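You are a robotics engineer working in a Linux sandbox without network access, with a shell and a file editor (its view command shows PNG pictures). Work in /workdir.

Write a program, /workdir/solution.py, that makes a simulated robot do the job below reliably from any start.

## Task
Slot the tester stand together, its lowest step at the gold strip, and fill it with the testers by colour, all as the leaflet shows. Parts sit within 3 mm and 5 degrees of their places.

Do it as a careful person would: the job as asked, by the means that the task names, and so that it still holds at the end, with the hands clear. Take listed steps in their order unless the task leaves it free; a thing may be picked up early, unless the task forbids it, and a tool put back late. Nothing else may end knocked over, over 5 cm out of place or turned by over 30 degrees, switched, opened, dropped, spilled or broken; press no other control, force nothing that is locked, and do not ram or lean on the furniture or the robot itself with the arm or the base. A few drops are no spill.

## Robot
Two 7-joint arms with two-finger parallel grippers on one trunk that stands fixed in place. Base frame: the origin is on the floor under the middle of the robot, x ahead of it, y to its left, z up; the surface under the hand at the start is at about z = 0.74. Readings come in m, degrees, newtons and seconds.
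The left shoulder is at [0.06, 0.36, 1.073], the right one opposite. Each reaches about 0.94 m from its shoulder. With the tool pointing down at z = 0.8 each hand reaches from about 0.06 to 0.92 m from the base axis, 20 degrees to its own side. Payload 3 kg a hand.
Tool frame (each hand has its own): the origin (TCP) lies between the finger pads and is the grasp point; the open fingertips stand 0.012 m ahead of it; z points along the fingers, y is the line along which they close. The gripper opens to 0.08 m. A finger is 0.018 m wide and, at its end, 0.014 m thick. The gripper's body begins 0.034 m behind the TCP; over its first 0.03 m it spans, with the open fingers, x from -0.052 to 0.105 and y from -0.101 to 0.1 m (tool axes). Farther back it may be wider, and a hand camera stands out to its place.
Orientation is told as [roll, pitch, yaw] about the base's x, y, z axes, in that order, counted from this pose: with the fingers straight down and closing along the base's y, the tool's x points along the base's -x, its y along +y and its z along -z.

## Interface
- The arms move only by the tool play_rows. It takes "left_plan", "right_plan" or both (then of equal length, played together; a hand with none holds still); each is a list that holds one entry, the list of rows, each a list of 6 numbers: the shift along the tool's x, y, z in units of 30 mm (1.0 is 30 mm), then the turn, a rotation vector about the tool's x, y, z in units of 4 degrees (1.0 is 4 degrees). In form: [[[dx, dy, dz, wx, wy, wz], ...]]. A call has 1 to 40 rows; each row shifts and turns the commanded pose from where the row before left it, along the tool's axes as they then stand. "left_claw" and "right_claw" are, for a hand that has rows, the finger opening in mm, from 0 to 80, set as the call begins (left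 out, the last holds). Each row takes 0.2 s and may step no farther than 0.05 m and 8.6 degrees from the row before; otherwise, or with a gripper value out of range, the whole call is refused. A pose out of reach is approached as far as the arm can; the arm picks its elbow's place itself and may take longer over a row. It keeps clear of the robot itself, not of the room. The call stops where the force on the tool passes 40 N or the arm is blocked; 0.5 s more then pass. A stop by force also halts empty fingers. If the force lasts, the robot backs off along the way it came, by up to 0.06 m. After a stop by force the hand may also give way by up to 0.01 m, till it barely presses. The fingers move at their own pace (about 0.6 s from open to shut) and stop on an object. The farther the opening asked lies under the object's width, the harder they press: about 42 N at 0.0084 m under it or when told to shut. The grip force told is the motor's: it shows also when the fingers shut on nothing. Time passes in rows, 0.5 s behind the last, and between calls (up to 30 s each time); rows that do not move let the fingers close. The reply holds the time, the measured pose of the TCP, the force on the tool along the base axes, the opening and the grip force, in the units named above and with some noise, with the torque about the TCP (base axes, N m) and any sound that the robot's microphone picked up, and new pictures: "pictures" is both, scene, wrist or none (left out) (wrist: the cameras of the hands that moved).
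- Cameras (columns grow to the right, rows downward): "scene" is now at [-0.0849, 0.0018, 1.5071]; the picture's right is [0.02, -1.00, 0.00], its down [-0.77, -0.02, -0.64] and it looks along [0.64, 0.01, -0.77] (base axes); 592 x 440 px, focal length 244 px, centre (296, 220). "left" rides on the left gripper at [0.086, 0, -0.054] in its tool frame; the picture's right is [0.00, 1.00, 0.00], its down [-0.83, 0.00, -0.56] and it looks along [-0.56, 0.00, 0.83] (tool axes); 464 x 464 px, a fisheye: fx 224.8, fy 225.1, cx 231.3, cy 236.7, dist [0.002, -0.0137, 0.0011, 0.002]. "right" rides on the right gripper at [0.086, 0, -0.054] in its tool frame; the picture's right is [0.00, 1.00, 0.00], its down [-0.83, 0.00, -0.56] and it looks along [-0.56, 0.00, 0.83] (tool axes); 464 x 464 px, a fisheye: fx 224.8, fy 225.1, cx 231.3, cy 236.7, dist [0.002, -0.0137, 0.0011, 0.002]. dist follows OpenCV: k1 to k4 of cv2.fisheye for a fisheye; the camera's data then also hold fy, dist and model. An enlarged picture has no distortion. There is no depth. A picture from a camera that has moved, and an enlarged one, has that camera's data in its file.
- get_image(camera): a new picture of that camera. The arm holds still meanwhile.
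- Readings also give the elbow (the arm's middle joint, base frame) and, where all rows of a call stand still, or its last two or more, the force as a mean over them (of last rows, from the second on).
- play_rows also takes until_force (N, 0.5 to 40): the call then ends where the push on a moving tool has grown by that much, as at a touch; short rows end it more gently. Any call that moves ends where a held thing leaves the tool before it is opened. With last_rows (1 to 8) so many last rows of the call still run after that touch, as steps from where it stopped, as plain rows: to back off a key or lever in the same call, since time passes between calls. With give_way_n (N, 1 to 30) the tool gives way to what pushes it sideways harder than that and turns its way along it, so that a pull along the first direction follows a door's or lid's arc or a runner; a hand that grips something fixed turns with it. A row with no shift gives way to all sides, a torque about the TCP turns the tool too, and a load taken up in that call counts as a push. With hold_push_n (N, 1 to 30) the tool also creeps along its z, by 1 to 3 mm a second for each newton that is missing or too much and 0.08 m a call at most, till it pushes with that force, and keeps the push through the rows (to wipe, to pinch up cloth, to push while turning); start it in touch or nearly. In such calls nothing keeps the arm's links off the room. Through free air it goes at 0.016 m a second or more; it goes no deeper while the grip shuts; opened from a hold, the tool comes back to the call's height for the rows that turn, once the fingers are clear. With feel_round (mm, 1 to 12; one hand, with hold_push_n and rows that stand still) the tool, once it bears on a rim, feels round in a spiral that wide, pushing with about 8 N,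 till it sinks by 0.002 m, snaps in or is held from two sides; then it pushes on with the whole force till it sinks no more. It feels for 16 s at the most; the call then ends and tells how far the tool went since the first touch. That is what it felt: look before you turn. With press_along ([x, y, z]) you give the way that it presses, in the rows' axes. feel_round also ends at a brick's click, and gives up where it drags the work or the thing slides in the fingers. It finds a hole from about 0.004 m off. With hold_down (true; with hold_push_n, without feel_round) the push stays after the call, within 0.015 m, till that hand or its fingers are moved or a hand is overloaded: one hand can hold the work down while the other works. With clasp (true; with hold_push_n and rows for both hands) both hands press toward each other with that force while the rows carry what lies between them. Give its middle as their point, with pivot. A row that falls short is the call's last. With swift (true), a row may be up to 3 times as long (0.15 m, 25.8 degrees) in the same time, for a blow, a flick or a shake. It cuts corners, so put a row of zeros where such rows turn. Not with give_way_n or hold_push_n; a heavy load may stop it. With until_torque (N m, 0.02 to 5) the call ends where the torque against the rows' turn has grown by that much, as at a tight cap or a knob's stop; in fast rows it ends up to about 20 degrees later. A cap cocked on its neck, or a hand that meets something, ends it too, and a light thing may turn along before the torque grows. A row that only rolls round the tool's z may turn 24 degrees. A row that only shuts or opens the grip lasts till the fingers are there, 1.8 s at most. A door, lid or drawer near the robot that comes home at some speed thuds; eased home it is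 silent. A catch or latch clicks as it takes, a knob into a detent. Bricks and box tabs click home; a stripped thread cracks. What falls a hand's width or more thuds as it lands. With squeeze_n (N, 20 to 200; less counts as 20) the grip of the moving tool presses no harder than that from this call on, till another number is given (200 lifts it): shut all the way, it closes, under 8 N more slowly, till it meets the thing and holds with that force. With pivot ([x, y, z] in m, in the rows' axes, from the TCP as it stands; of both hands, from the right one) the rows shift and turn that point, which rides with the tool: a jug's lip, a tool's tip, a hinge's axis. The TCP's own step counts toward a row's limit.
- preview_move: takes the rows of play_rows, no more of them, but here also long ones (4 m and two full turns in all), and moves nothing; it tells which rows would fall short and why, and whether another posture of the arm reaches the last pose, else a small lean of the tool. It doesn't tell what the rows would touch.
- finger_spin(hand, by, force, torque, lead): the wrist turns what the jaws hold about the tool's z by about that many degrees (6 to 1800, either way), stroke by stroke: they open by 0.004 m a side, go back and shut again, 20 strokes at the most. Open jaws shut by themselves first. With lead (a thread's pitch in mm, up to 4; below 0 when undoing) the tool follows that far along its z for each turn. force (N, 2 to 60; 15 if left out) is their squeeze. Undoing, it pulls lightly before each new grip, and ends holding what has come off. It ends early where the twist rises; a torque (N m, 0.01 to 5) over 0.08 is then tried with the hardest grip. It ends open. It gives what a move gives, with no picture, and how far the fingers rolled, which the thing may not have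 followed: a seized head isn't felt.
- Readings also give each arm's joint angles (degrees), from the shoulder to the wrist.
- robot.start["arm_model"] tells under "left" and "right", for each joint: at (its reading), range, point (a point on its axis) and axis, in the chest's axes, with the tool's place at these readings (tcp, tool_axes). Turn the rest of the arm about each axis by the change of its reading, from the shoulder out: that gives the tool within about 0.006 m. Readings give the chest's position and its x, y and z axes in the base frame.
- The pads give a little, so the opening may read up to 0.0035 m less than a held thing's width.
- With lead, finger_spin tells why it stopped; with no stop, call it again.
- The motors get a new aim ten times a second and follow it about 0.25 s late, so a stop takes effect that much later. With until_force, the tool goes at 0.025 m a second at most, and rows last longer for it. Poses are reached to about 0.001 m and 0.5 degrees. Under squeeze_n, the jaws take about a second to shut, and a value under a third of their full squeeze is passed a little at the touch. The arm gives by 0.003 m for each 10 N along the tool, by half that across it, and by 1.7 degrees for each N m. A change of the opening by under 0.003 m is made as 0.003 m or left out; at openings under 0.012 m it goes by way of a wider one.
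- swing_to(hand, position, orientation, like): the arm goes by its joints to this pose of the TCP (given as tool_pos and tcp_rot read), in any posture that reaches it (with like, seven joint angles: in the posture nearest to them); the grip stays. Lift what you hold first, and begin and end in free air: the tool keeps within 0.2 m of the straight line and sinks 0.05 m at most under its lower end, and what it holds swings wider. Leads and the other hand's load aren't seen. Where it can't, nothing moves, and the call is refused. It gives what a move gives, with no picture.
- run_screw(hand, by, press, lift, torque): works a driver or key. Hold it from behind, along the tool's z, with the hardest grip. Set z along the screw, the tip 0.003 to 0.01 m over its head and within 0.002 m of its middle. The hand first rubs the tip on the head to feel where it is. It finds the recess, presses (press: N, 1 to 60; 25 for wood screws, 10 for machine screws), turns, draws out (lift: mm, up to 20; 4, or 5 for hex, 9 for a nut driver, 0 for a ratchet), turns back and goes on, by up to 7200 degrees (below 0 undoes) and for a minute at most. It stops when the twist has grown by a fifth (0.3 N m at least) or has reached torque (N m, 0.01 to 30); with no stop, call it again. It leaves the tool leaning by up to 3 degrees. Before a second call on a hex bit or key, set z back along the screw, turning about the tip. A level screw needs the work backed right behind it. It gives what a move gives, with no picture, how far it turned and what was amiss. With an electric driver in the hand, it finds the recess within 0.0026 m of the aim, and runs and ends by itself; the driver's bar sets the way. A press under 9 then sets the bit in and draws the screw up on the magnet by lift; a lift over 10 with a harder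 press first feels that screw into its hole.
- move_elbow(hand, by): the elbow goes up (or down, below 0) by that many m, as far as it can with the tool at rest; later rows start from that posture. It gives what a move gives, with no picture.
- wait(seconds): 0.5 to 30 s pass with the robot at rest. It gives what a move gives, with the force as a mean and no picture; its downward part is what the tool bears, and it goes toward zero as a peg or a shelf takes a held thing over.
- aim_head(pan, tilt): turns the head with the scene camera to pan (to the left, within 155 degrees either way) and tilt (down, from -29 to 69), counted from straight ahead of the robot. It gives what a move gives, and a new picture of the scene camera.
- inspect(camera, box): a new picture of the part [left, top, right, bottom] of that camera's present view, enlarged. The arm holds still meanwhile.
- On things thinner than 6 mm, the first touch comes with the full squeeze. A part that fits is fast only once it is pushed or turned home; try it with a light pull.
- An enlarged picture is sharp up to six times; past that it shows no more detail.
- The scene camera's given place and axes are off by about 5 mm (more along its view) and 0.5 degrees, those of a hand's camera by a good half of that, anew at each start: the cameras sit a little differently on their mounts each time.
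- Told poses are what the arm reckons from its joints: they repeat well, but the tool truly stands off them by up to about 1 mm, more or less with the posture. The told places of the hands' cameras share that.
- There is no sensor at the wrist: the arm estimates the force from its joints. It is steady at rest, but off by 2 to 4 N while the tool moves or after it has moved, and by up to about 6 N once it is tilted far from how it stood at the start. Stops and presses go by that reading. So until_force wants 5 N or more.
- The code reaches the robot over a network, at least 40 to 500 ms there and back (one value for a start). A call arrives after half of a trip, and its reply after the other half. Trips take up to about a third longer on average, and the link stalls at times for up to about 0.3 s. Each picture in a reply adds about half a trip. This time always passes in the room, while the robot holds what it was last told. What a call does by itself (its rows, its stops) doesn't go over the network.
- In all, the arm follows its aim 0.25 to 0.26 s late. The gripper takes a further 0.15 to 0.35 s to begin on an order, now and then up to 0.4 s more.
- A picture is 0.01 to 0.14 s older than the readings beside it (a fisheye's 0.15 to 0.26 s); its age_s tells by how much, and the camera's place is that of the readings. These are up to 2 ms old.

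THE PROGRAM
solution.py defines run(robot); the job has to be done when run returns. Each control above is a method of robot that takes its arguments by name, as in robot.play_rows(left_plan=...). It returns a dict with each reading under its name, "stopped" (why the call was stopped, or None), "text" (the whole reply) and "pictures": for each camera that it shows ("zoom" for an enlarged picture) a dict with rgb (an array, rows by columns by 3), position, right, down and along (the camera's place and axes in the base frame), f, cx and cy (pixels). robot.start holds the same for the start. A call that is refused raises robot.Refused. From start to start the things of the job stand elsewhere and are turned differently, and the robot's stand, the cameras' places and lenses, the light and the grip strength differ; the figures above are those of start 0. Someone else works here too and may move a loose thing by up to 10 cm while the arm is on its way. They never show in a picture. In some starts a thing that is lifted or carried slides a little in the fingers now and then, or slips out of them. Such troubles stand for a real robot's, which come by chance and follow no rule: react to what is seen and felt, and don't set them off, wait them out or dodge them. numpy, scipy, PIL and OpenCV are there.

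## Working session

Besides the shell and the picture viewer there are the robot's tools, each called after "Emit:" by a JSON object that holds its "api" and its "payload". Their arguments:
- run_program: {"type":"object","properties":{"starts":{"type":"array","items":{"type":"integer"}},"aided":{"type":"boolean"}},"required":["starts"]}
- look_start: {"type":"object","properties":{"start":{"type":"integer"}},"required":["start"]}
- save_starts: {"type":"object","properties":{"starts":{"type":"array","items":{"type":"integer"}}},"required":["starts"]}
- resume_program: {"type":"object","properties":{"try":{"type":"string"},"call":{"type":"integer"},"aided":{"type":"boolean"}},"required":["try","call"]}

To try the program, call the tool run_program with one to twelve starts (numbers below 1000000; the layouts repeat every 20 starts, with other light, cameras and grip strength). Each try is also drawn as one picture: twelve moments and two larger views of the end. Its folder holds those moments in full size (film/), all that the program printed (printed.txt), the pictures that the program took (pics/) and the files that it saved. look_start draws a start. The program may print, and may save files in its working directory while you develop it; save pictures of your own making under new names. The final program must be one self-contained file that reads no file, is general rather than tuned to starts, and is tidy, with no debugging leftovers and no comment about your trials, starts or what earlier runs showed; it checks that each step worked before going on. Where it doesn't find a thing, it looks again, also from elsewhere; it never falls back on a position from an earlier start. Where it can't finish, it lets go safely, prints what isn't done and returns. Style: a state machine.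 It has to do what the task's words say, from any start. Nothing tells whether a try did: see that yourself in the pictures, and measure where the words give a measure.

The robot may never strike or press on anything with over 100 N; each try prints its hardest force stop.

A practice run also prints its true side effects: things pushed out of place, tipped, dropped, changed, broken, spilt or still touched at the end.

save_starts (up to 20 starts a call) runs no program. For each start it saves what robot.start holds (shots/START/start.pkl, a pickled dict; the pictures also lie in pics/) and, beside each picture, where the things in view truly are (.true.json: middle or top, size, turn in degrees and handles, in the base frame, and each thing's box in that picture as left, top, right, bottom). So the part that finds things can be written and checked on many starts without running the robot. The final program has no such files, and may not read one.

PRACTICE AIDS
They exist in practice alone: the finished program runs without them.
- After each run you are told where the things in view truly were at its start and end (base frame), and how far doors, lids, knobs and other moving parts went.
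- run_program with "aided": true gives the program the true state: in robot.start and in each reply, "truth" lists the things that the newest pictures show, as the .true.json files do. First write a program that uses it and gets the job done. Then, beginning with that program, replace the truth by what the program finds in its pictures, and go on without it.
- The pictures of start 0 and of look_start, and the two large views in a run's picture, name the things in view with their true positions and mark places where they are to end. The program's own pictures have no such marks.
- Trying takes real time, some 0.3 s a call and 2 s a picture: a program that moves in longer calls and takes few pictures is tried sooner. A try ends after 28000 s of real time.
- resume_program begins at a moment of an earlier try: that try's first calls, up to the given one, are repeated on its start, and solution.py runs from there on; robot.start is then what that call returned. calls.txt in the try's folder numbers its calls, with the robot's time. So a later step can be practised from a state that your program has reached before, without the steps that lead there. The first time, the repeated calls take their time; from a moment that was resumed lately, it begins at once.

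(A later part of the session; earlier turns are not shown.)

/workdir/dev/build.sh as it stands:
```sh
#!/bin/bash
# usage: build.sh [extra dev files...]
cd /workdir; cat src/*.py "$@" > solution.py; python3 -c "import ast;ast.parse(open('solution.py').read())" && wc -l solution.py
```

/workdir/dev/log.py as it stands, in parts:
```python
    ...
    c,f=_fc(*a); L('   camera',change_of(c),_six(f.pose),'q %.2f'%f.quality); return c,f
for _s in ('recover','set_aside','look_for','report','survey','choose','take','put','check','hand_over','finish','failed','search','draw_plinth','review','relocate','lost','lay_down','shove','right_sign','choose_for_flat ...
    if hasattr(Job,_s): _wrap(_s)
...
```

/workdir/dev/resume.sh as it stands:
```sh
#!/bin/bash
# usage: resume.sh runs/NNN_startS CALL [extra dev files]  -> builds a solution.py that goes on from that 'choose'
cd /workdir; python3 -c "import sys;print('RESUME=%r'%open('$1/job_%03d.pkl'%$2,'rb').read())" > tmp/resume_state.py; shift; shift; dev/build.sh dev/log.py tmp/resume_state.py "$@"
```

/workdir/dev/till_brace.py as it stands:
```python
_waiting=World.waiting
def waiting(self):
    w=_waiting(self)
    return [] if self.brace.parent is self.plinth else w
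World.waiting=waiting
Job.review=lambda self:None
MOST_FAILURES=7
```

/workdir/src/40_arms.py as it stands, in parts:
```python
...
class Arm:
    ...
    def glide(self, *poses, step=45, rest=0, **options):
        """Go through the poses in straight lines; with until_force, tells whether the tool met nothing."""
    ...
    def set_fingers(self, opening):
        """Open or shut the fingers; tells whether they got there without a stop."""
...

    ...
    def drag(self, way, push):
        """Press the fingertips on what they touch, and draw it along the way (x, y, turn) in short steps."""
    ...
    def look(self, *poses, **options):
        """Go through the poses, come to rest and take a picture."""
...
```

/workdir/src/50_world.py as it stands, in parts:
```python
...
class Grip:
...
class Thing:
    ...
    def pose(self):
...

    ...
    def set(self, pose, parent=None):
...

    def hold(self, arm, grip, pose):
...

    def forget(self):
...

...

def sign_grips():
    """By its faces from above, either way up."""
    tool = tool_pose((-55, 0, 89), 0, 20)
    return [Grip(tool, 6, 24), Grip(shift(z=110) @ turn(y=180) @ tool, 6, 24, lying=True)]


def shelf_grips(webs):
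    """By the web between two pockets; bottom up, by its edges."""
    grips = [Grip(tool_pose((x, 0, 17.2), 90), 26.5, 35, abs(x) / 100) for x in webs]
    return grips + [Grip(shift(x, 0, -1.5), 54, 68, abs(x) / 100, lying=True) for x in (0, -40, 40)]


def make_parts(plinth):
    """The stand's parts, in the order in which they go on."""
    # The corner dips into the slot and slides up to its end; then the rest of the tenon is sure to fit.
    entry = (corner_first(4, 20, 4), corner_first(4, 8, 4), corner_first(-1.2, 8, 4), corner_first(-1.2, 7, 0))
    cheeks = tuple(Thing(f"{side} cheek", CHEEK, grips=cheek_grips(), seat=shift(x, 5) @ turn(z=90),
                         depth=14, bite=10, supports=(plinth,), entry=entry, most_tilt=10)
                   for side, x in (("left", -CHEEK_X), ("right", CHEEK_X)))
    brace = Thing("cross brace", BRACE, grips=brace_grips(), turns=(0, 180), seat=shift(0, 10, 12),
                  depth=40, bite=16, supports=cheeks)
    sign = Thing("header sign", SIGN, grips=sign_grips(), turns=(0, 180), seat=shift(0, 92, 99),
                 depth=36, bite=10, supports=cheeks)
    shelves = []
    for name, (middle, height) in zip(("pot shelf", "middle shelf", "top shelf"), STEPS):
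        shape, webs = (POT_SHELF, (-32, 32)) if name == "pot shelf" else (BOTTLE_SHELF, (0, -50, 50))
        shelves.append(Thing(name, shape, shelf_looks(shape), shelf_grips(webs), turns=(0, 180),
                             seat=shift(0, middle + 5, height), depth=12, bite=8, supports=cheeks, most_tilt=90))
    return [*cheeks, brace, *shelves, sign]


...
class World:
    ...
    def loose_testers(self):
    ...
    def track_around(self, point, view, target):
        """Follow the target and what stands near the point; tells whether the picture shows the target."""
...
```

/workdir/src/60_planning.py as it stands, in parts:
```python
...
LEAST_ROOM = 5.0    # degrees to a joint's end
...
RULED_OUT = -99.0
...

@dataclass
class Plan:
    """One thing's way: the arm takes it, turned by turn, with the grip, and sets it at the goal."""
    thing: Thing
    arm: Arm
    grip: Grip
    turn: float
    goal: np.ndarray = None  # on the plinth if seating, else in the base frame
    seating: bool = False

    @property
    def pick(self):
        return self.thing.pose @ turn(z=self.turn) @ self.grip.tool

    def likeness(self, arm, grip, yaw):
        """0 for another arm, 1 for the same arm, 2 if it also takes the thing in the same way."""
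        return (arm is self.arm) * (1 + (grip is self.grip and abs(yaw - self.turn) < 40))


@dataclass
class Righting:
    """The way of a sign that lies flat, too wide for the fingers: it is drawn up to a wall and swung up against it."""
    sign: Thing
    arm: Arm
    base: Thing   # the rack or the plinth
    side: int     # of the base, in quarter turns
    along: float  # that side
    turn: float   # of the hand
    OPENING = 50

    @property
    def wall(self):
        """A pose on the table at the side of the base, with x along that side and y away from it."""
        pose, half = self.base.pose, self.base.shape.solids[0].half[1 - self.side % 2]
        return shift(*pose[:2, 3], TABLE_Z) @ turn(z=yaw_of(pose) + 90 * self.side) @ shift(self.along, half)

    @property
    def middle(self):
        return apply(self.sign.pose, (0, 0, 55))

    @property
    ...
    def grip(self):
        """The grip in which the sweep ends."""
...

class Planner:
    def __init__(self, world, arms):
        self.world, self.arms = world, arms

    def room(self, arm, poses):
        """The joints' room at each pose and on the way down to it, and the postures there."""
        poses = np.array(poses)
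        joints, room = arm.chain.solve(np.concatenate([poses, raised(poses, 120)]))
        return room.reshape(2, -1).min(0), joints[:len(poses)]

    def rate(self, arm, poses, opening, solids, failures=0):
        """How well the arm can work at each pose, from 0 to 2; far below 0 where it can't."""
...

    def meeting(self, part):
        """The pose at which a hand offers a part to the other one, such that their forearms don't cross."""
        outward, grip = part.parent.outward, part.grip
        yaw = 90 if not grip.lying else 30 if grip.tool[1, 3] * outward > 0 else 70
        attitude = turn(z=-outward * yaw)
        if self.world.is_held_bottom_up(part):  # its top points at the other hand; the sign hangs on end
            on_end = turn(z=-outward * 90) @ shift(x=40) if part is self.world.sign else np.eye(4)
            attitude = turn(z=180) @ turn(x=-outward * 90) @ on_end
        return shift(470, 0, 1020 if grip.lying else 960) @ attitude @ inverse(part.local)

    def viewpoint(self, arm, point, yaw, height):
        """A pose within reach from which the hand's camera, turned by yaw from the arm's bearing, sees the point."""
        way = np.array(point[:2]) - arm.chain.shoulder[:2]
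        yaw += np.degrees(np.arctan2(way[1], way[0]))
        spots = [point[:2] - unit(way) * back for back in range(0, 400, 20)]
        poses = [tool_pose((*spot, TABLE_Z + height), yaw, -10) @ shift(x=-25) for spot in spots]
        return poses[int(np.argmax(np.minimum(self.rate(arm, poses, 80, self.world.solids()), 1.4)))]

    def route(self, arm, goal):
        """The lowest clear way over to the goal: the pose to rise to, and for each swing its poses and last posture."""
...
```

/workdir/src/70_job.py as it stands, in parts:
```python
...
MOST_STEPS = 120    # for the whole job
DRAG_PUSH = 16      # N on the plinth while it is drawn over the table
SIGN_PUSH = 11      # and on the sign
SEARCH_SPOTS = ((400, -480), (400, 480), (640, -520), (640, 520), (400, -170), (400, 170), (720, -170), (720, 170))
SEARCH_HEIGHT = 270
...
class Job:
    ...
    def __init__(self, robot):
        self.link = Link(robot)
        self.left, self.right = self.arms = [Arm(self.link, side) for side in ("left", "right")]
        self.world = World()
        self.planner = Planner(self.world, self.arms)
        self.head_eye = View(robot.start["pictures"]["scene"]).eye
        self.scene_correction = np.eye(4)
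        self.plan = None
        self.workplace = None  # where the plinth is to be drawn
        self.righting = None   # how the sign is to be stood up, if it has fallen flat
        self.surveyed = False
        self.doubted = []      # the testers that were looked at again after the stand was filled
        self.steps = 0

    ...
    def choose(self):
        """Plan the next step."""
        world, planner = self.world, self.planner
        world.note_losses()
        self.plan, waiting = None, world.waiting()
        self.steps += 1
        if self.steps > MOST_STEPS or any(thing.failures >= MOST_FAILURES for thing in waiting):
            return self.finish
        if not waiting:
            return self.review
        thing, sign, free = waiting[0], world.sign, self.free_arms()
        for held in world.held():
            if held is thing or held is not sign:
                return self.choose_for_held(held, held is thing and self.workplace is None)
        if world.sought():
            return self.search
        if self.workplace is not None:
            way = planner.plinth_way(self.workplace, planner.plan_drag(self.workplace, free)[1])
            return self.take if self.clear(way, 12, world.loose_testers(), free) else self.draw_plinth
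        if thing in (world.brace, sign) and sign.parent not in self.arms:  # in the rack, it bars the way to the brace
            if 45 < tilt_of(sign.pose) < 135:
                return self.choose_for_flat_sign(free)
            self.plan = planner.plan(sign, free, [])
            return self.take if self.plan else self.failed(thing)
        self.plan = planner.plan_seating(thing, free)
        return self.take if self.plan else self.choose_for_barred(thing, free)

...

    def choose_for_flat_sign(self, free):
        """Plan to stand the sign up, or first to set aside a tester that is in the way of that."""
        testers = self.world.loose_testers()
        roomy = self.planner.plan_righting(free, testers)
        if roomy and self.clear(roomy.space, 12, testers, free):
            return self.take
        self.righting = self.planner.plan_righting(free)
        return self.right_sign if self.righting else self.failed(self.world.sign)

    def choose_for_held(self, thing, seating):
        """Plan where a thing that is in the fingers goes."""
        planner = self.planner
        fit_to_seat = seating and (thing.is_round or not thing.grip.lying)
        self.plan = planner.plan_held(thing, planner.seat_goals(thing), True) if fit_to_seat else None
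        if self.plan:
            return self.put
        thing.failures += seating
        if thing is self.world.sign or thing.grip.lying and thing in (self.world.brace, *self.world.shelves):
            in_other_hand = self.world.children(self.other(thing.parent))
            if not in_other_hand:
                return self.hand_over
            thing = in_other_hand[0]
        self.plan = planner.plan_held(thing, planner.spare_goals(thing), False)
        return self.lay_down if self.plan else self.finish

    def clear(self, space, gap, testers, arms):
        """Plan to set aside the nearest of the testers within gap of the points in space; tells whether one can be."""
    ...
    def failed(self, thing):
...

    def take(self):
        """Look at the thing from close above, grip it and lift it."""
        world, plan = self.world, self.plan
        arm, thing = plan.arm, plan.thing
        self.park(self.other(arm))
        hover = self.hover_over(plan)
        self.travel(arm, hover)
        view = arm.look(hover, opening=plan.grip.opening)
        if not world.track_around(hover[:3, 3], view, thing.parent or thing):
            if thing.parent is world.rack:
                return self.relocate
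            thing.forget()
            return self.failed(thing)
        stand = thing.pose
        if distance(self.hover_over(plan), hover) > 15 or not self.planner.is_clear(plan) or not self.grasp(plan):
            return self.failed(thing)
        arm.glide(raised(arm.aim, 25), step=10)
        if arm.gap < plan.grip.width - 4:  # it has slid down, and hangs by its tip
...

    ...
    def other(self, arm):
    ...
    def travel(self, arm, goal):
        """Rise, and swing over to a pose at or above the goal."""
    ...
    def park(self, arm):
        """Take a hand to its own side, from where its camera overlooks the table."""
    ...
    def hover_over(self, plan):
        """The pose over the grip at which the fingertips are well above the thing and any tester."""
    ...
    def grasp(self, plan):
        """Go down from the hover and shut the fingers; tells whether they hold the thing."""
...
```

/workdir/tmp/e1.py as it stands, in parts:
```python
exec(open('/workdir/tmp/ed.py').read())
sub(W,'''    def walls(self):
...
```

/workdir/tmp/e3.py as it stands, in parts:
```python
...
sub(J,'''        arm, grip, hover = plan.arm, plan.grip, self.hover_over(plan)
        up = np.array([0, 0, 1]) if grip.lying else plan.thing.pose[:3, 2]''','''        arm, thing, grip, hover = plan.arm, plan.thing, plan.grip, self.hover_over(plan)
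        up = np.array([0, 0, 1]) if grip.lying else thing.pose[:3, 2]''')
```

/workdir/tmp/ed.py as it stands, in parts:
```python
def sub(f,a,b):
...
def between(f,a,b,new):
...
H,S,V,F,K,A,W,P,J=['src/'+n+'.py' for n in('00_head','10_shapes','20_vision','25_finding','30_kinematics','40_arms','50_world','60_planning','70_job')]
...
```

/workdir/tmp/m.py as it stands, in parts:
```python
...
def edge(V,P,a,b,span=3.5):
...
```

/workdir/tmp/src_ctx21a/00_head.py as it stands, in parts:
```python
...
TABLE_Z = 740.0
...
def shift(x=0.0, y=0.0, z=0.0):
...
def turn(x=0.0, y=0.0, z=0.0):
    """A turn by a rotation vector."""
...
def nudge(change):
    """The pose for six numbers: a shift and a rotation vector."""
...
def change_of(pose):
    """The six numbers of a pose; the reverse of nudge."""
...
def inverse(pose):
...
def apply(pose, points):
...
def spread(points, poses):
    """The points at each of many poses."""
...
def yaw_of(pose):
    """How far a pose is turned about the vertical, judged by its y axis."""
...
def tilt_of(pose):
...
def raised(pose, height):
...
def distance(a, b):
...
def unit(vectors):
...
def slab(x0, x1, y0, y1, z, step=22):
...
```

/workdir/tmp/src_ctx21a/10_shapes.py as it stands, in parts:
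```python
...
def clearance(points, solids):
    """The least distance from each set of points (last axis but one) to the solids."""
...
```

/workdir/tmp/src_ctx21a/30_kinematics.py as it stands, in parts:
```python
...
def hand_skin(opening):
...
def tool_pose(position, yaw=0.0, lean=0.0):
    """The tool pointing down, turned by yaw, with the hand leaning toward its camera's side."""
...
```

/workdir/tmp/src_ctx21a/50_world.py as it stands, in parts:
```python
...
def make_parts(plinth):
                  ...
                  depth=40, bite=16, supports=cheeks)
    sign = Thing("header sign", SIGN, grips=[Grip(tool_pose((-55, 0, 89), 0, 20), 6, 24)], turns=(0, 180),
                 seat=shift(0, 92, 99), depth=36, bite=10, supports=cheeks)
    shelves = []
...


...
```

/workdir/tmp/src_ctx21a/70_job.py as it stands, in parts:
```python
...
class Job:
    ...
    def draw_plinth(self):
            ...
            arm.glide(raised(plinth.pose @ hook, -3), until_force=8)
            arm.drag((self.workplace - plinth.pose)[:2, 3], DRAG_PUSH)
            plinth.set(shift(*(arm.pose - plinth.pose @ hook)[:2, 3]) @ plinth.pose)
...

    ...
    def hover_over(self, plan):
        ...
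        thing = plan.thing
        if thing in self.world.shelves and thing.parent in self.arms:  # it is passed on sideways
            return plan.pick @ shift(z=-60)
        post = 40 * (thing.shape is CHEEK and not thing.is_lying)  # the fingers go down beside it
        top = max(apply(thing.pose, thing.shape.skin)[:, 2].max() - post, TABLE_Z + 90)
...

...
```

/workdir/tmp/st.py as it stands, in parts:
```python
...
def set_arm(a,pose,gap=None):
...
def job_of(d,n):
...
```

```bash
cd /workdir && mkdir -p tmp/src_wall && cp src/* tmp/src_wall/ && for f in 50_world 60_planning 70_job; do cp tmp/src_ctx21a/$f.py src/; done; diff -r tmp/src_ctx21a src; grep -n "def yaw_of" -A6 src/00_head.py; grep -n "def slab" -A5 src/*.py; sed -n 1,38p src/60_planning.py; cat tmp/ed.py
cat > tmp/e2.py <<'EOF'
exec(open('/workdir/tmp/ed.py').read())
sub(W,'''def shelf_grips(webs):''','''def sign_grips():
    """By its faces from above; lying flat, by an end that stands out over the table's edge."""
    return [Grip(tool_pose((-55, 0, 89), 0, 20), 6, 24), Grip(tool_pose((-103, 0, 55), 0, 90), 6, 30, lying=True)]


def shelf_grips(webs):''')
sub(W,'''grips=[Grip(tool_pose((-55, 0, 89), 0, 20), 6, 24)], turns=(0, 180),
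                 seat=shift(0, 92, 99), depth=36,''','''grips=sign_grips(), turns=(0, 180), seat=shift(0, 92, 99),
                 depth=36,''')
sub(P,'''class Planner:
''','''@dataclass
class Slide:
    """The way of a sign that lies flat, too wide for the fingers, to the table's front edge."""
    sign: Thing
    arm: Arm
    goal: np.ndarray  # a level pose for the middle of its upper face, with x along the sign
    turn: float       # of the hand
    OPENING = 70

    @property
    def start(self):
        """The same pose as the sign lies now."""
        along = self.sign.pose[:2, 0] * np.sign(self.sign.pose[:2, 0] @ self.goal[:2, 0])
        return shift(*apply(self.sign.pose, (0, 0, 55)) + (0, 0, 3)) @ turn(z=np.degrees(np.arctan2(*along[::-1])))

    @property
    def way(self):
        """The shift (x, y) and the turn from the one to the other."""
        return np.r_[(self.goal - self.start)[:2, 3], change_of(inverse(self.start) @ self.goal)[5]]

    @property
    def stations(self):
        start, change = self.start, change_of(inverse(self.start) @ self.goal)
        return np.array([start @ nudge(change * share) for share in np.linspace(0, 1, 8)])

    @property
    def presses(self):
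        """The tool's poses along the way, with its fingertips on the sign."""
        return self.stations @ tool_pose((0, 0, 12), self.turn)

    @property
    def covered(self):
        """For each station, points that the sign covers, a little over the table."""
        return spread(slab(-125, 125, -55, 55, 0, 10), self.stations) * (1, 1, 0) + (0, 0, TABLE_Z + 12)

    @property
    def space(self):
        """Points that the sign and the hand pass through."""
        return np.concatenate([*self.covered, *spread(hand_skin(self.OPENING), self.presses)])


class Planner:
''')
between(P,'''    def meeting(self, part):''','''    def viewpoint(''','''    def rate_slide(self, slide, ignoring):
        """How well the flat sign can be drawn along that way and taken at its end; far below 0 where it can't."""
        world, sign, covered = self.world, slide.sign, slide.covered
        solids = world.solids([sign, *ignoring])
        touched = (clearance(covered[..., None, :], solids) < 5).sum(1)  # it may slide off things, but not onto them
        aside = slide.goal[1, 3] - np.clip(slide.goal[1, 3], world.table[:, 1].min() + 80, world.table[:, 1].max() - 80)
        if touched[-1] or touched.max() > touched[0] + 3 or aside:
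            return RULED_OUT
        merit = self.rate(slide.arm, slide.presses, slide.OPENING, solids).min()
        room = self.room(slide.arm, [slide.goal @ turn(x=90) @ shift(z=-55) @ sign.grips[1].tool])[0][0]
        return merit + min(room, 25) / 10 - np.linalg.norm(slide.way * (1, 1, 8)) / 200

    def plan_slide(self, arms, ignoring=()):
        """The best way to draw the flat sign to where an end of it overhangs, or None."""
        front = self.world.table[:, 0].min()
        slides = [Slide(self.world.sign, arm, shift(front - OVERHANG, arm.outward * y, TABLE_Z + 6)
                        @ turn(z=-arm.outward * yaw) @ shift(125), hand)
                  for arm in arms for y in range(300, 651, 35) for yaw in (-15, 0, 15, 30) for hand in (90, -90)]
        merits = [self.rate_slide(slide, ignoring) for slide in slides]
        return slides[np.argmax(merits)] if max(merits) > 10 * RULED_OUT / 100 else None

    def plan_pinch(self, arms):
        """The plan to take the flat sign by an overhanging end, or None."""
        sign, front = self.world.sign, self.world.table[:, 0].min()
        plans = [Plan(sign, arm, sign.grips[1], yaw) for arm in arms for yaw in sign.turns]
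        return next((plan for plan in plans if plan.pick[0, 3] < front - 25 and plan.pick[1, 3] * plan.arm.outward > 0
                     and self.room(plan.arm, [plan.pick])[0][0] > LEAST_ROOM), None)

    def meeting(self, part):
        """The pose at which a hand offers a part to the other one, such that their forearms don't cross."""
        outward = part.parent.outward
        if part is self.world.sign:
            place = shift(470, 0, 960) @ turn(z=-outward * 90)
        elif part is self.world.brace:
            place = shift(470, 0, 1020) @ turn(z=-outward * (30 if part.grip.tool[1, 3] * outward > 0 else 70))
        else:  # a shelf's top points at the other hand
            place = shift(470, 0, 1020) @ turn(z=180) @ turn(x=-outward * 90)
        return place @ inverse(part.local)

''')
sub(J,'''DRAG_PUSH = 16      # N on the plinth while it is drawn over the table
''','''DRAG_PUSH = 16      # N on the plinth while it is drawn over the table
SIGN_PUSH = 11      # and on the sign
''')
sub(J,'''        self.surveyed = False
''','''        self.slide = None      # how the sign is to be drawn, if it has fallen flat
        self.surveyed = False
''')
sub(J,'''            self.plan = planner.plan(sign, free, [])
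''','''            if sign.is_lying:
                return self.choose_for_flat_sign(free)
            self.plan = planner.plan(sign, free, [])
''')
sub(J,'''    def choose_for_held(self''','''    def choose_for_flat_sign(self, free):
        """Plan to take the sign by an end, to draw it to the table's edge, or to clear its way there of testers."""
        planner, testers = self.planner, self.world.loose_testers()
        self.plan = planner.plan_pinch(free)
        if self.plan:
            return self.pinch_sign
        self.slide = planner.plan_slide(free)
        if self.slide:
            return self.draw_sign
        roomy = planner.plan_slide(free, testers)
        return self.take if roomy and self.clear(roomy.space, 12, testers, free) else self.failed(self.world.sign)

    def choose_for_held(self''')
sub(J,"arm.drag((self.workplace - plinth.pose)[:2, 3], DRAG_PUSH)","arm.drag((*(self.workplace - plinth.pose)[:2, 3], 0), DRAG_PUSH)")
sub(J,'''    def take(self):
''','''    def draw_sign(self):
        """Draw the flat sign under the fingertips till an end of it stands out over the table's edge."""
        slide = self.slide
        arm, sign, hover = slide.arm, slide.sign, raised(slide.presses[0], 130)
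        self.park(self.other(arm))
        self.travel(arm, hover)
        shown = self.world.track_around(hover[:3, 3], arm.look(hover, opening=slide.OPENING), sign)
        press = slide.presses[0]
        if shown and distance(raised(press, 130), hover) < 10:
            arm.glide(raised(press, 15), step=25, rest=1)
            arm.glide(raised(press, -6), until_force=8)
            arm.drag(slide.way, SIGN_PUSH)
            sign.set(shift(*(arm.pose - press)[:2, 3]) @ sign.pose)
        sign.forget()
        return self.failed(sign)

    def pinch_sign(self):
        """Take the flat sign by its overhanging end, with the hand level."""
        plan = self.plan
        arm, sign = plan.arm, plan.thing
        self.park(self.other(arm))
        self.travel(arm, self.hover_over(plan))
        arm.set_fingers(plan.grip.opening)
        if not self.grasp(plan):
            sign.forget()
            return self.failed(sign)
        arm.glide(raised(arm.aim, 25), step=10)
        return self.choose

    def take(self):
''')
sub(J,'''        if thing in self.world.shelves and thing.parent in self.arms:  # it is passed on sideways
            return plan.pick @ shift(z=-60)
''','''        if abs(plan.pick[2, 2]) < 0.3:  # a level hand comes from the side
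            return plan.pick @ shift(z=-60)
''')
sub(J,'''        up = np.array([0, 0, 1]) if grip.lying else plan.thing.pose[:3, 2]
''','''        up = unit((hover - plan.pick)[:3, 3]) if grip.lying else plan.thing.pose[:3, 2]
''')
EOF
python3 tmp/e2.py
```

```text
diff -r tmp/src_ctx21a/40_arms.py src/40_arms.py
100,101c100,101
<         """Press the fingertips on what they touch, and draw it along the way (x, y) in short steps."""
<         goal = self.pose[:2, 3] + way
---
>         """Press the fingertips on what they touch, and draw it along the way (x, y, turn) in short steps."""
>         goal, turned = np.r_[self.pose[:2, 3], 0] + way, 0
103c103
<             force, left = self.reading("contact_force")[2], goal - self.pose[:2, 3]
---
>             force, left = self.reading("contact_force")[2], goal - (*self.pose[:2, 3], turned)
106,109c106,110
<             along = unit(left) * min(np.linalg.norm(left), 8) * (force > 0.7 * push)
<             step = np.r_[along, np.clip((force - push) / 3.5, -5, 2)]
<             self.aim = shift(*step) @ self.aim
<             if not self.play([np.r_[step @ self.aim[:3, :3] / 3, 0, 0, 0]] * 3):
---
>             x, y, yaw = unit(left) * min(np.linalg.norm(left), 8) * (force > 0.7 * push)
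>             step = np.array([(x, y, np.clip((force - push) / 3.5, -5, 2)), (0, 0, yaw)])
>             row = (step @ self.aim[:3, :3]).ravel() / 3
>             self.aim, turned = self.aim @ np.linalg.matrix_power(nudge(row), 3), turned + yaw
>             if not self.play([row] * 3):
72:def yaw_of(pose):
73-    """How far a pose is turned about the vertical, judged by its y axis."""
74-    return np.degrees(np.arctan2(-pose[0, 1], pose[1, 1]))
75-
76-
77-def tilt_of(pose):
78-    return np.degrees(np.arccos(np.clip(pose[2, 2], -1, 1)))
src/00_head.py:102:def slab(x0, x1, y0, y1, z, step=22):
src/00_head.py-103-    return grid(*[np.linspace(a, b, int((b - a) / step) + 1) for a, b in ((x0, x1), (y0, y1))], [z])
src/00_head.py-104-
src/00_head.py-105-
src/00_head.py-106-def circle(radius, count=24, centre=(0, 0)):
src/00_head.py-107-    angles = np.arange(count) * 2 * np.pi / count

# ---------------------------------------------------------------------------------------------------
# Planning: which arm, which grip, which way
# ---------------------------------------------------------------------------------------------------

LEAST_ROOM = 5.0    # degrees to a joint's end
LEAST_GAP = 3.0     # between the hand and what it must not touch; less for a thing that is hard to get at
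RULED_OUT = -99.0
HOOK_LEANS = (35, 24, 15)  # of the hand that draws the plinth; the more it leans, the deeper it hooks into the slot
SEAT_TURNS = {0: 0.0, 12: 0.15, -12: 0.15, 24: 0.4, -24: 0.4}  # a tester goes in with the camera toward the gold strip


def hook_pose(lean):
    """The leaning tool with its fingertips' edges sunk into a slot that is 10 wide and runs along y."""
    angle = np.radians(2 * lean)
    return tool_pose((5 * np.cos(angle), 0, -5 * np.sin(angle)), 0, -lean) @ shift(9, 0, -12)


@dataclass
class Plan:
    """One thing's way: the arm takes it, turned by turn, with the grip, and sets it at the goal."""
    thing: Thing
    arm: Arm
    grip: Grip
    turn: float
    goal: np.ndarray = None  # on the plinth if seating, else in the base frame
    seating: bool = False

    @property
    def pick(self):
        return self.thing.pose @ turn(z=self.turn) @ self.grip.tool

    def likeness(self, arm, grip, yaw):
        """0 for another arm, 1 for the same arm, 2 if it also takes the thing in the same way."""
        return (arm is self.arm) * (1 + (grip is self.grip and abs(yaw - self.turn) < 40))


class Planner:
def sub(f,a,b):
    f='/workdir/'+f; s=open(f).read(); assert s.count(a)>=1,(f,a); open(f,'w').write(s.replace(a,b))
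def between(f,a,b,new):
    f='/workdir/'+f; s=open(f).read(); i=s.index(a); j=s.index(b,i) if b else len(s); open(f,'w').write(s[:i]+new+s[j:])
H,S,V,F,K,A,W,P,J=['src/'+n+'.py' for n in('00_head','10_shapes','20_vision','25_finding','30_kinematics','40_arms','50_world','60_planning','70_job')]
D='dev/log.py'
```

```bash
cd /workdir && cat > tmp/e3.py <<'EOF'
exec(open('/workdir/tmp/ed.py').read())
sub(J,'''        if abs(plan.pick[2, 2]) < 0.3:  # a level hand comes from the side
            return plan.pick @ shift(z=-60)
''','''        passed_sideways = thing in self.world.shelves and thing.parent in self.arms
        if passed_sideways or thing is self.world.sign and plan.grip.lying:  # a level hand comes from the side
            return plan.pick @ shift(z=-60)
''')
between(P,'''    def rate_slide(''','''    def plan_pinch(''','''    def rate_slide(self, slide, ignoring):
        """How well the flat sign can be drawn along that way and taken by its end; far below 0 where it can't."""
        solids = self.world.solids([slide.sign, *ignoring])
        touched = (clearance(slide.covered[..., None, :], solids) < 5).sum(1)
        if touched[-1] or touched.max() > touched[0] + 3:  # it may slide off things, but not onto them
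            return RULED_OUT
        room = self.room(slide.arm, [slide.goal @ turn(x=90) @ shift(z=-55) @ slide.sign.grips[1].tool])[0][0]
        if room < 2 * LEAST_ROOM:
            return RULED_OUT
        merit = self.rate(slide.arm, slide.presses, slide.OPENING, solids).min()
        return merit + min(room, 25) / 10 - np.linalg.norm(slide.way * (1, 1, 8)) / 200

    def plan_slide(self, arms, ignoring=()):
        """The best way to draw the flat sign to where an end of it overhangs; None if it lies high up or is shut in."""
        sign, table = self.world.sign, self.world.table
        slides = [Slide(sign, arm, shift(table[:, 0].min() - OVERHANG, arm.outward * y, TABLE_Z + 6)
                        @ turn(z=-arm.outward * yaw) @ shift(125), hand)
                  for arm in arms for y in np.arange(300, (arm.outward * table[:, 1]).max() - 80, 35)
                  for yaw in (-15, 0, 15, 30) for hand in (90, -90)]
        if not slides or slides[0].start[2, 3] > TABLE_Z + 45:
            return None
        merits = [self.rate_slide(slide, ignoring) for slide in slides]
        return slides[np.argmax(merits)] if max(merits) > RULED_OUT / 2 else None

''')
sub(P,'''RULED_OUT = -99.0
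''','''RULED_OUT = -99.0
OVERHANG = 65       # by which the end of a flat sign is drawn out over the table's edge
''')
sub(D,"'right_sign'","'draw_sign','pinch_sign'")
EOF
python3 tmp/e3.py; cat > tmp/t_slide.py <<'EOF'
exec(open('/workdir/tmp/st.py').read())
import time
for d,n in (('069_start7',125),('069_start4',92),('069_start6',108),('069_start0',91)):
    J,P=job_of(d,n); W=J.world; t=time.time()
    if W.sign.local is None: print(d,'not found'); continue
    print(d,'sign',apply(W.sign.pose,(0,0,55)),tilt_of(W.sign.pose),'front',W.table[:,0].min())
    for ign in ((),W.loose_testers()):
        s=J.planner.plan_slide(J.arms,ign)
        print('  ',s and (s.arm.side,s.goal[:3,3],yaw_of(s.goal),s.turn,s.way,J.planner.rate_slide(s,ign)),'%.1f s'%(time.time()-t))
    if s:
        W.sign.set(s.goal@shift(z=-3)@turn(x=90)@shift(z=-55)); p=J.planner.plan_pinch(J.arms); print('   pinch',p and (p.arm.side,p.turn,p.pick[:3,3],J.planner.room(p.arm,[p.pick])))
        for roll in (90,-90):
            W.sign.set(s.goal@shift(z=-3)@turn(x=roll)@shift(z=-55)); p=J.planner.plan_pinch(J.arms)
            arm=p.arm; set_arm(arm,s.presses[-1]@shift(z=-200))
            st,sw=J.planner.route(arm,J.hover_over(p)); print('   route',st[:3,3],[(q[-1][:3,3],j.round()) for q,j in sw])
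            set_arm(arm,p.pick); W.sign.hold(arm,p.grip,W.sign.pose@turn(z=p.turn)); m=J.planner.meeting(W.sign)
            st,sw=J.planner.route(arm,m); print('   to meeting',m[:3,3],J.planner.room(arm,[m])[0],st[:3,3],[(q[-1][:3,3],j.round()) for q,j in sw])
EOF
python3 tmp/t_slide.py
```

```text
069_start7 sign [ 798.  -390.7  744.4] 89.99891644871171 front 444.0
   ('right', array([ 499.7, -477.6,  746. ]), np.float64(15.000000000000002), 90, array([-298.2,  -87. ,   19.9]), np.float64(1.2741423030161956)) 1.0 s
   ('right', array([ 487.3, -447.5,  746. ]), np.float64(29.999999999999996), -90, array([-310.7,  -56.8,   34.9]), np.float64(1.447649779310932)) 1.9 s
   pinch ('right', 0, array([ 398.1, -499. ,  743. ]), (array([17.8]), array([[ -70.3,   49.2,   10.6,  141.8,   88.1,   81.5, -100.1]])))
   route [ 487.3 -447.5  958. ] [(array([ 346.1, -529. ,  875. ]), array([-72.,  20.,   3., 157.,  81.,  89., -87.]))]
   to meeting [ 470. -103. 1015.] [28.3] [ 398.1 -499.   875. ] [(array([ 470., -103., 1015.]), array([   7.,    4.,    1.,  146.,   97.,   86., -150.]))]
   route [ 487.3 -447.5  958. ] [(array([ 346.1, -529. ,  875. ]), array([-72.,  20.,   3., 157.,  81.,  89.,  93.]))]
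   to meeting [ 470. -103. 1015.] [28.3] [ 398.1 -499.   925. ] [(array([ 470., -103., 1015.]), array([   7.,    4.,    1.,  146.,   97.,   86., -150.]))]
069_start4 sign [ 675.8 -456.7  757.9] 105.5552627722644 front 296.0
   ('right', array([ 351.7, -652.6,  746. ]), np.float64(15.000000000000002), -90, array([-324.1, -195.9,   16.4]), np.float64(2.1654221298270664)) 1.5 s
   ('right', array([ 351.7, -652.6,  746. ]), np.float64(15.000000000000002), -90, array([-324.1, -195.9,   16.4]), np.float64(2.1654221298270664)) 2.5 s
   pinch ('right', 0, array([ 252.3, -679.3,  743. ]), (array([30.2]), array([[-100.9,   49.9,    8.4,  131.4,   69.5,   83.6,  -88.7]])))
   route [ 351.7 -652.6  958. ] [(array([ 194.3, -694.8,  875. ]), array([-105.,   27.,    4.,  141.,   64.,   94.,  -78.]))]
   to meeting [ 470. -103. 1015.] [28.3] [ 252.3 -679.3  900. ] [(array([ 470., -103., 1015.]), array([   7.,    4.,    1.,  146.,   97.,   86., -150.]))]
   route [ 351.7 -652.6  958. ] [(array([ 194.3, -694.8,  875. ]), array([-102.,   27.,    1.,  141.,   65.,   95.,  101.]))]
   to meeting [ 470. -103. 1015.] [28.3] [ 252.3 -679.3  900. ] [(array([ 470., -103., 1015.]), array([   7.,    4.,    1.,  146.,   97.,   86., -150.]))]
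069_start6 sign [ 621.7 -458.7  768.3] 90.1832124764858 front 284.0
   None 1.1 s
   ('right', array([ 327.3, -552.5,  746. ]), np.float64(29.999999999999996), -90, array([-294.4,  -93.8,   21.6]), np.float64(1.9006923241992797)) 1.9 s
   pinch ('right', 0, array([ 238.1, -604. ,  743. ]), (array([27.8]), array([[-104.3,   49.7,   11.8,  135.6,   53.5,   80. ,  -88.5]])))
   route [ 327.3 -552.5  958. ] [(array([ 186.1, -634. ,  875. ]), array([-99.,  26.,  -1., 142.,  51.,  98., -81.]))]
   to meeting [ 470. -103. 1015.] [28.4] [ 238.1 -604.   975. ] [(array([ 470., -103., 1015.]), array([   7.,    4.,    1.,  146.,   97.,   86., -150.]))]
   route [ 327.3 -552.5  958. ] [(array([ 186.1, -634. ,  875. ]), array([-96.,  26.,  -3., 142.,  52.,  98.,  98.]))]
   to meeting [ 470. -103. 1015.] [28.4] [ 238.1 -604.   900. ] [(array([ 470., -103., 1015.]), array([   7.,    4.,    1.,  146.,   97.,   86., -150.]))]
069_start0 sign [ 633.7 -396.2  756.3] 102.83774837679746 front 296.0
   None 1.1 s
   ('right', array([ 351.7, -547.6,  746. ]), np.float64(15.000000000000002), -90, array([-281.9, -151.5,   14.8]), np.float64(0.9991496386927821)) 2.1 s
   pinch ('right', 0, array([ 252.3, -574.3,  743. ]), (array([14.6]), array([[ -99.5,   48.6,    6.8,  144.9,   71.4,   80.8, -100.9]])))
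   route [ 351.7 -547.6  958. ] [(array([ 194.3, -589.8,  875. ]), array([-106.,   20.,    2.,  157.,   61.,   91.,  -87.]))]
   to meeting [ 470. -103. 1015.] [28.3] [ 252.3 -574.3  875. ] [(array([ 470., -103., 1015.]), array([   7.,    4.,    1.,  146.,   97.,   86., -150.]))]
   route [ 351.7 -547.6  958. ] [(array([ 194.3, -589.8,  875. ]), array([-106.,   20.,    2.,  157.,   61.,   91.,   93.]))]
   to meeting [ 470. -103. 1015.] [28.3] [ 252.3 -574.3  875. ] [(array([ 470., -103., 1015.]), array([   7.,    4.,    1.,  146.,   97.,   86., -150.]))]
```

```bash
cd /workdir; sed -i 's/^MOST_FAILURES=7/MOST_FAILURES=4/' dev/till_brace.py && dev/resume.sh runs/069_start7 125 dev/till_brace.py
```

```text
2508 solution.py
```

Emit:
{"api": "resume_program", "payload": {"try": "069_start7", "call": 125, "aided": true}}

```text
start 7: the program ran to its end; ended at 374 s after 103 calls; force stops 0; side effects: stand sign is still touched; picture: runs/081_start7/film.png
truly, at the start (base frame, m): stand plinth middle [0.738, 0.064, 0.753], turned -105.0 degrees; stepped cheek middle [0.807, -0.163, 0.82], turned -4.0 degrees; stepped cheek middle [0.803, -0.213, 0.82], turned -4.0 degrees; cross brace middle [0.8, -0.262, 0.766], turned -4.0 degrees; header sign middle [0.796, -0.312, 0.801], turned -4.0 degrees; tester pot middle [0.512, -0.166, 0.76], turned -174.0 degrees; tester pot middle [0.62, 0.466, 0.76], turned 97.0 degrees; tester pot middle [0.597, -0.199, 0.76], turned 18.0 degrees; pot shelf middle [0.695, 0.359, 0.746], turned 3.0 degrees; tester dropper middle [0.515, 0.023, 0.784], turned 33.0 degrees; tester dropper middle [0.479, -0.316, 0.784], turned -100.0 degrees; tester dropper middle [0.5, 0.399, 0.784], turned -58.0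 degrees; tester dropper middle [0.499, -0.058, 0.784], turned 74.0 degrees; bottle shelf middle [0.719, 0.279, 0.746], turned -2.0 degrees; tester spray middle [0.481, 0.275, 0.784], turned 23.0 degrees; tester spray middle [0.496, 0.189, 0.784], turned 140.0 degrees
truly, at the end (base frame, m): stand plinth middle [0.681, 0.043, 0.753], turned -104.0 degrees; stepped cheek middle [0.712, 0.147, 0.826], turned -14.0 degrees; stepped cheek middle [0.66, -0.063, 0.826], turned -14.0 degrees; cross brace middle [0.691, 0.041, 0.797], turned 76.0 degrees; header sign middle [0.403, 0.561, 1.105], turned 138.0 degrees; tester pot middle [0.512, -0.166, 0.76], turned -174.0 degrees; tester pot middle [0.62, 0.466, 0.76], turned 97.0 degrees; tester pot middle [0.597, -0.199, 0.76], turned 18.0 degrees; pot shelf middle [0.695, 0.359, 0.746], turned 3.0 degrees; tester dropper middle [0.515, 0.023, 0.784], turned 33.0 degrees; tester dropper middle [0.479, -0.316, 0.784], turned -100.0 degrees; tester dropper middle [0.5, 0.399, 0.784], turned -58.0 degrees; tester dropper middle [0.499, -0.058, 0.784], turned 74.0 degrees; bottle shelf middle [0.719, 0.279, 0.746], turned -2.0 degrees; tester spray middle [0.481, 0.275, 0.784], turned 23.0 degrees; tester spray middle [0.496, 0.189, 0.784], turned 140.0 degrees
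```

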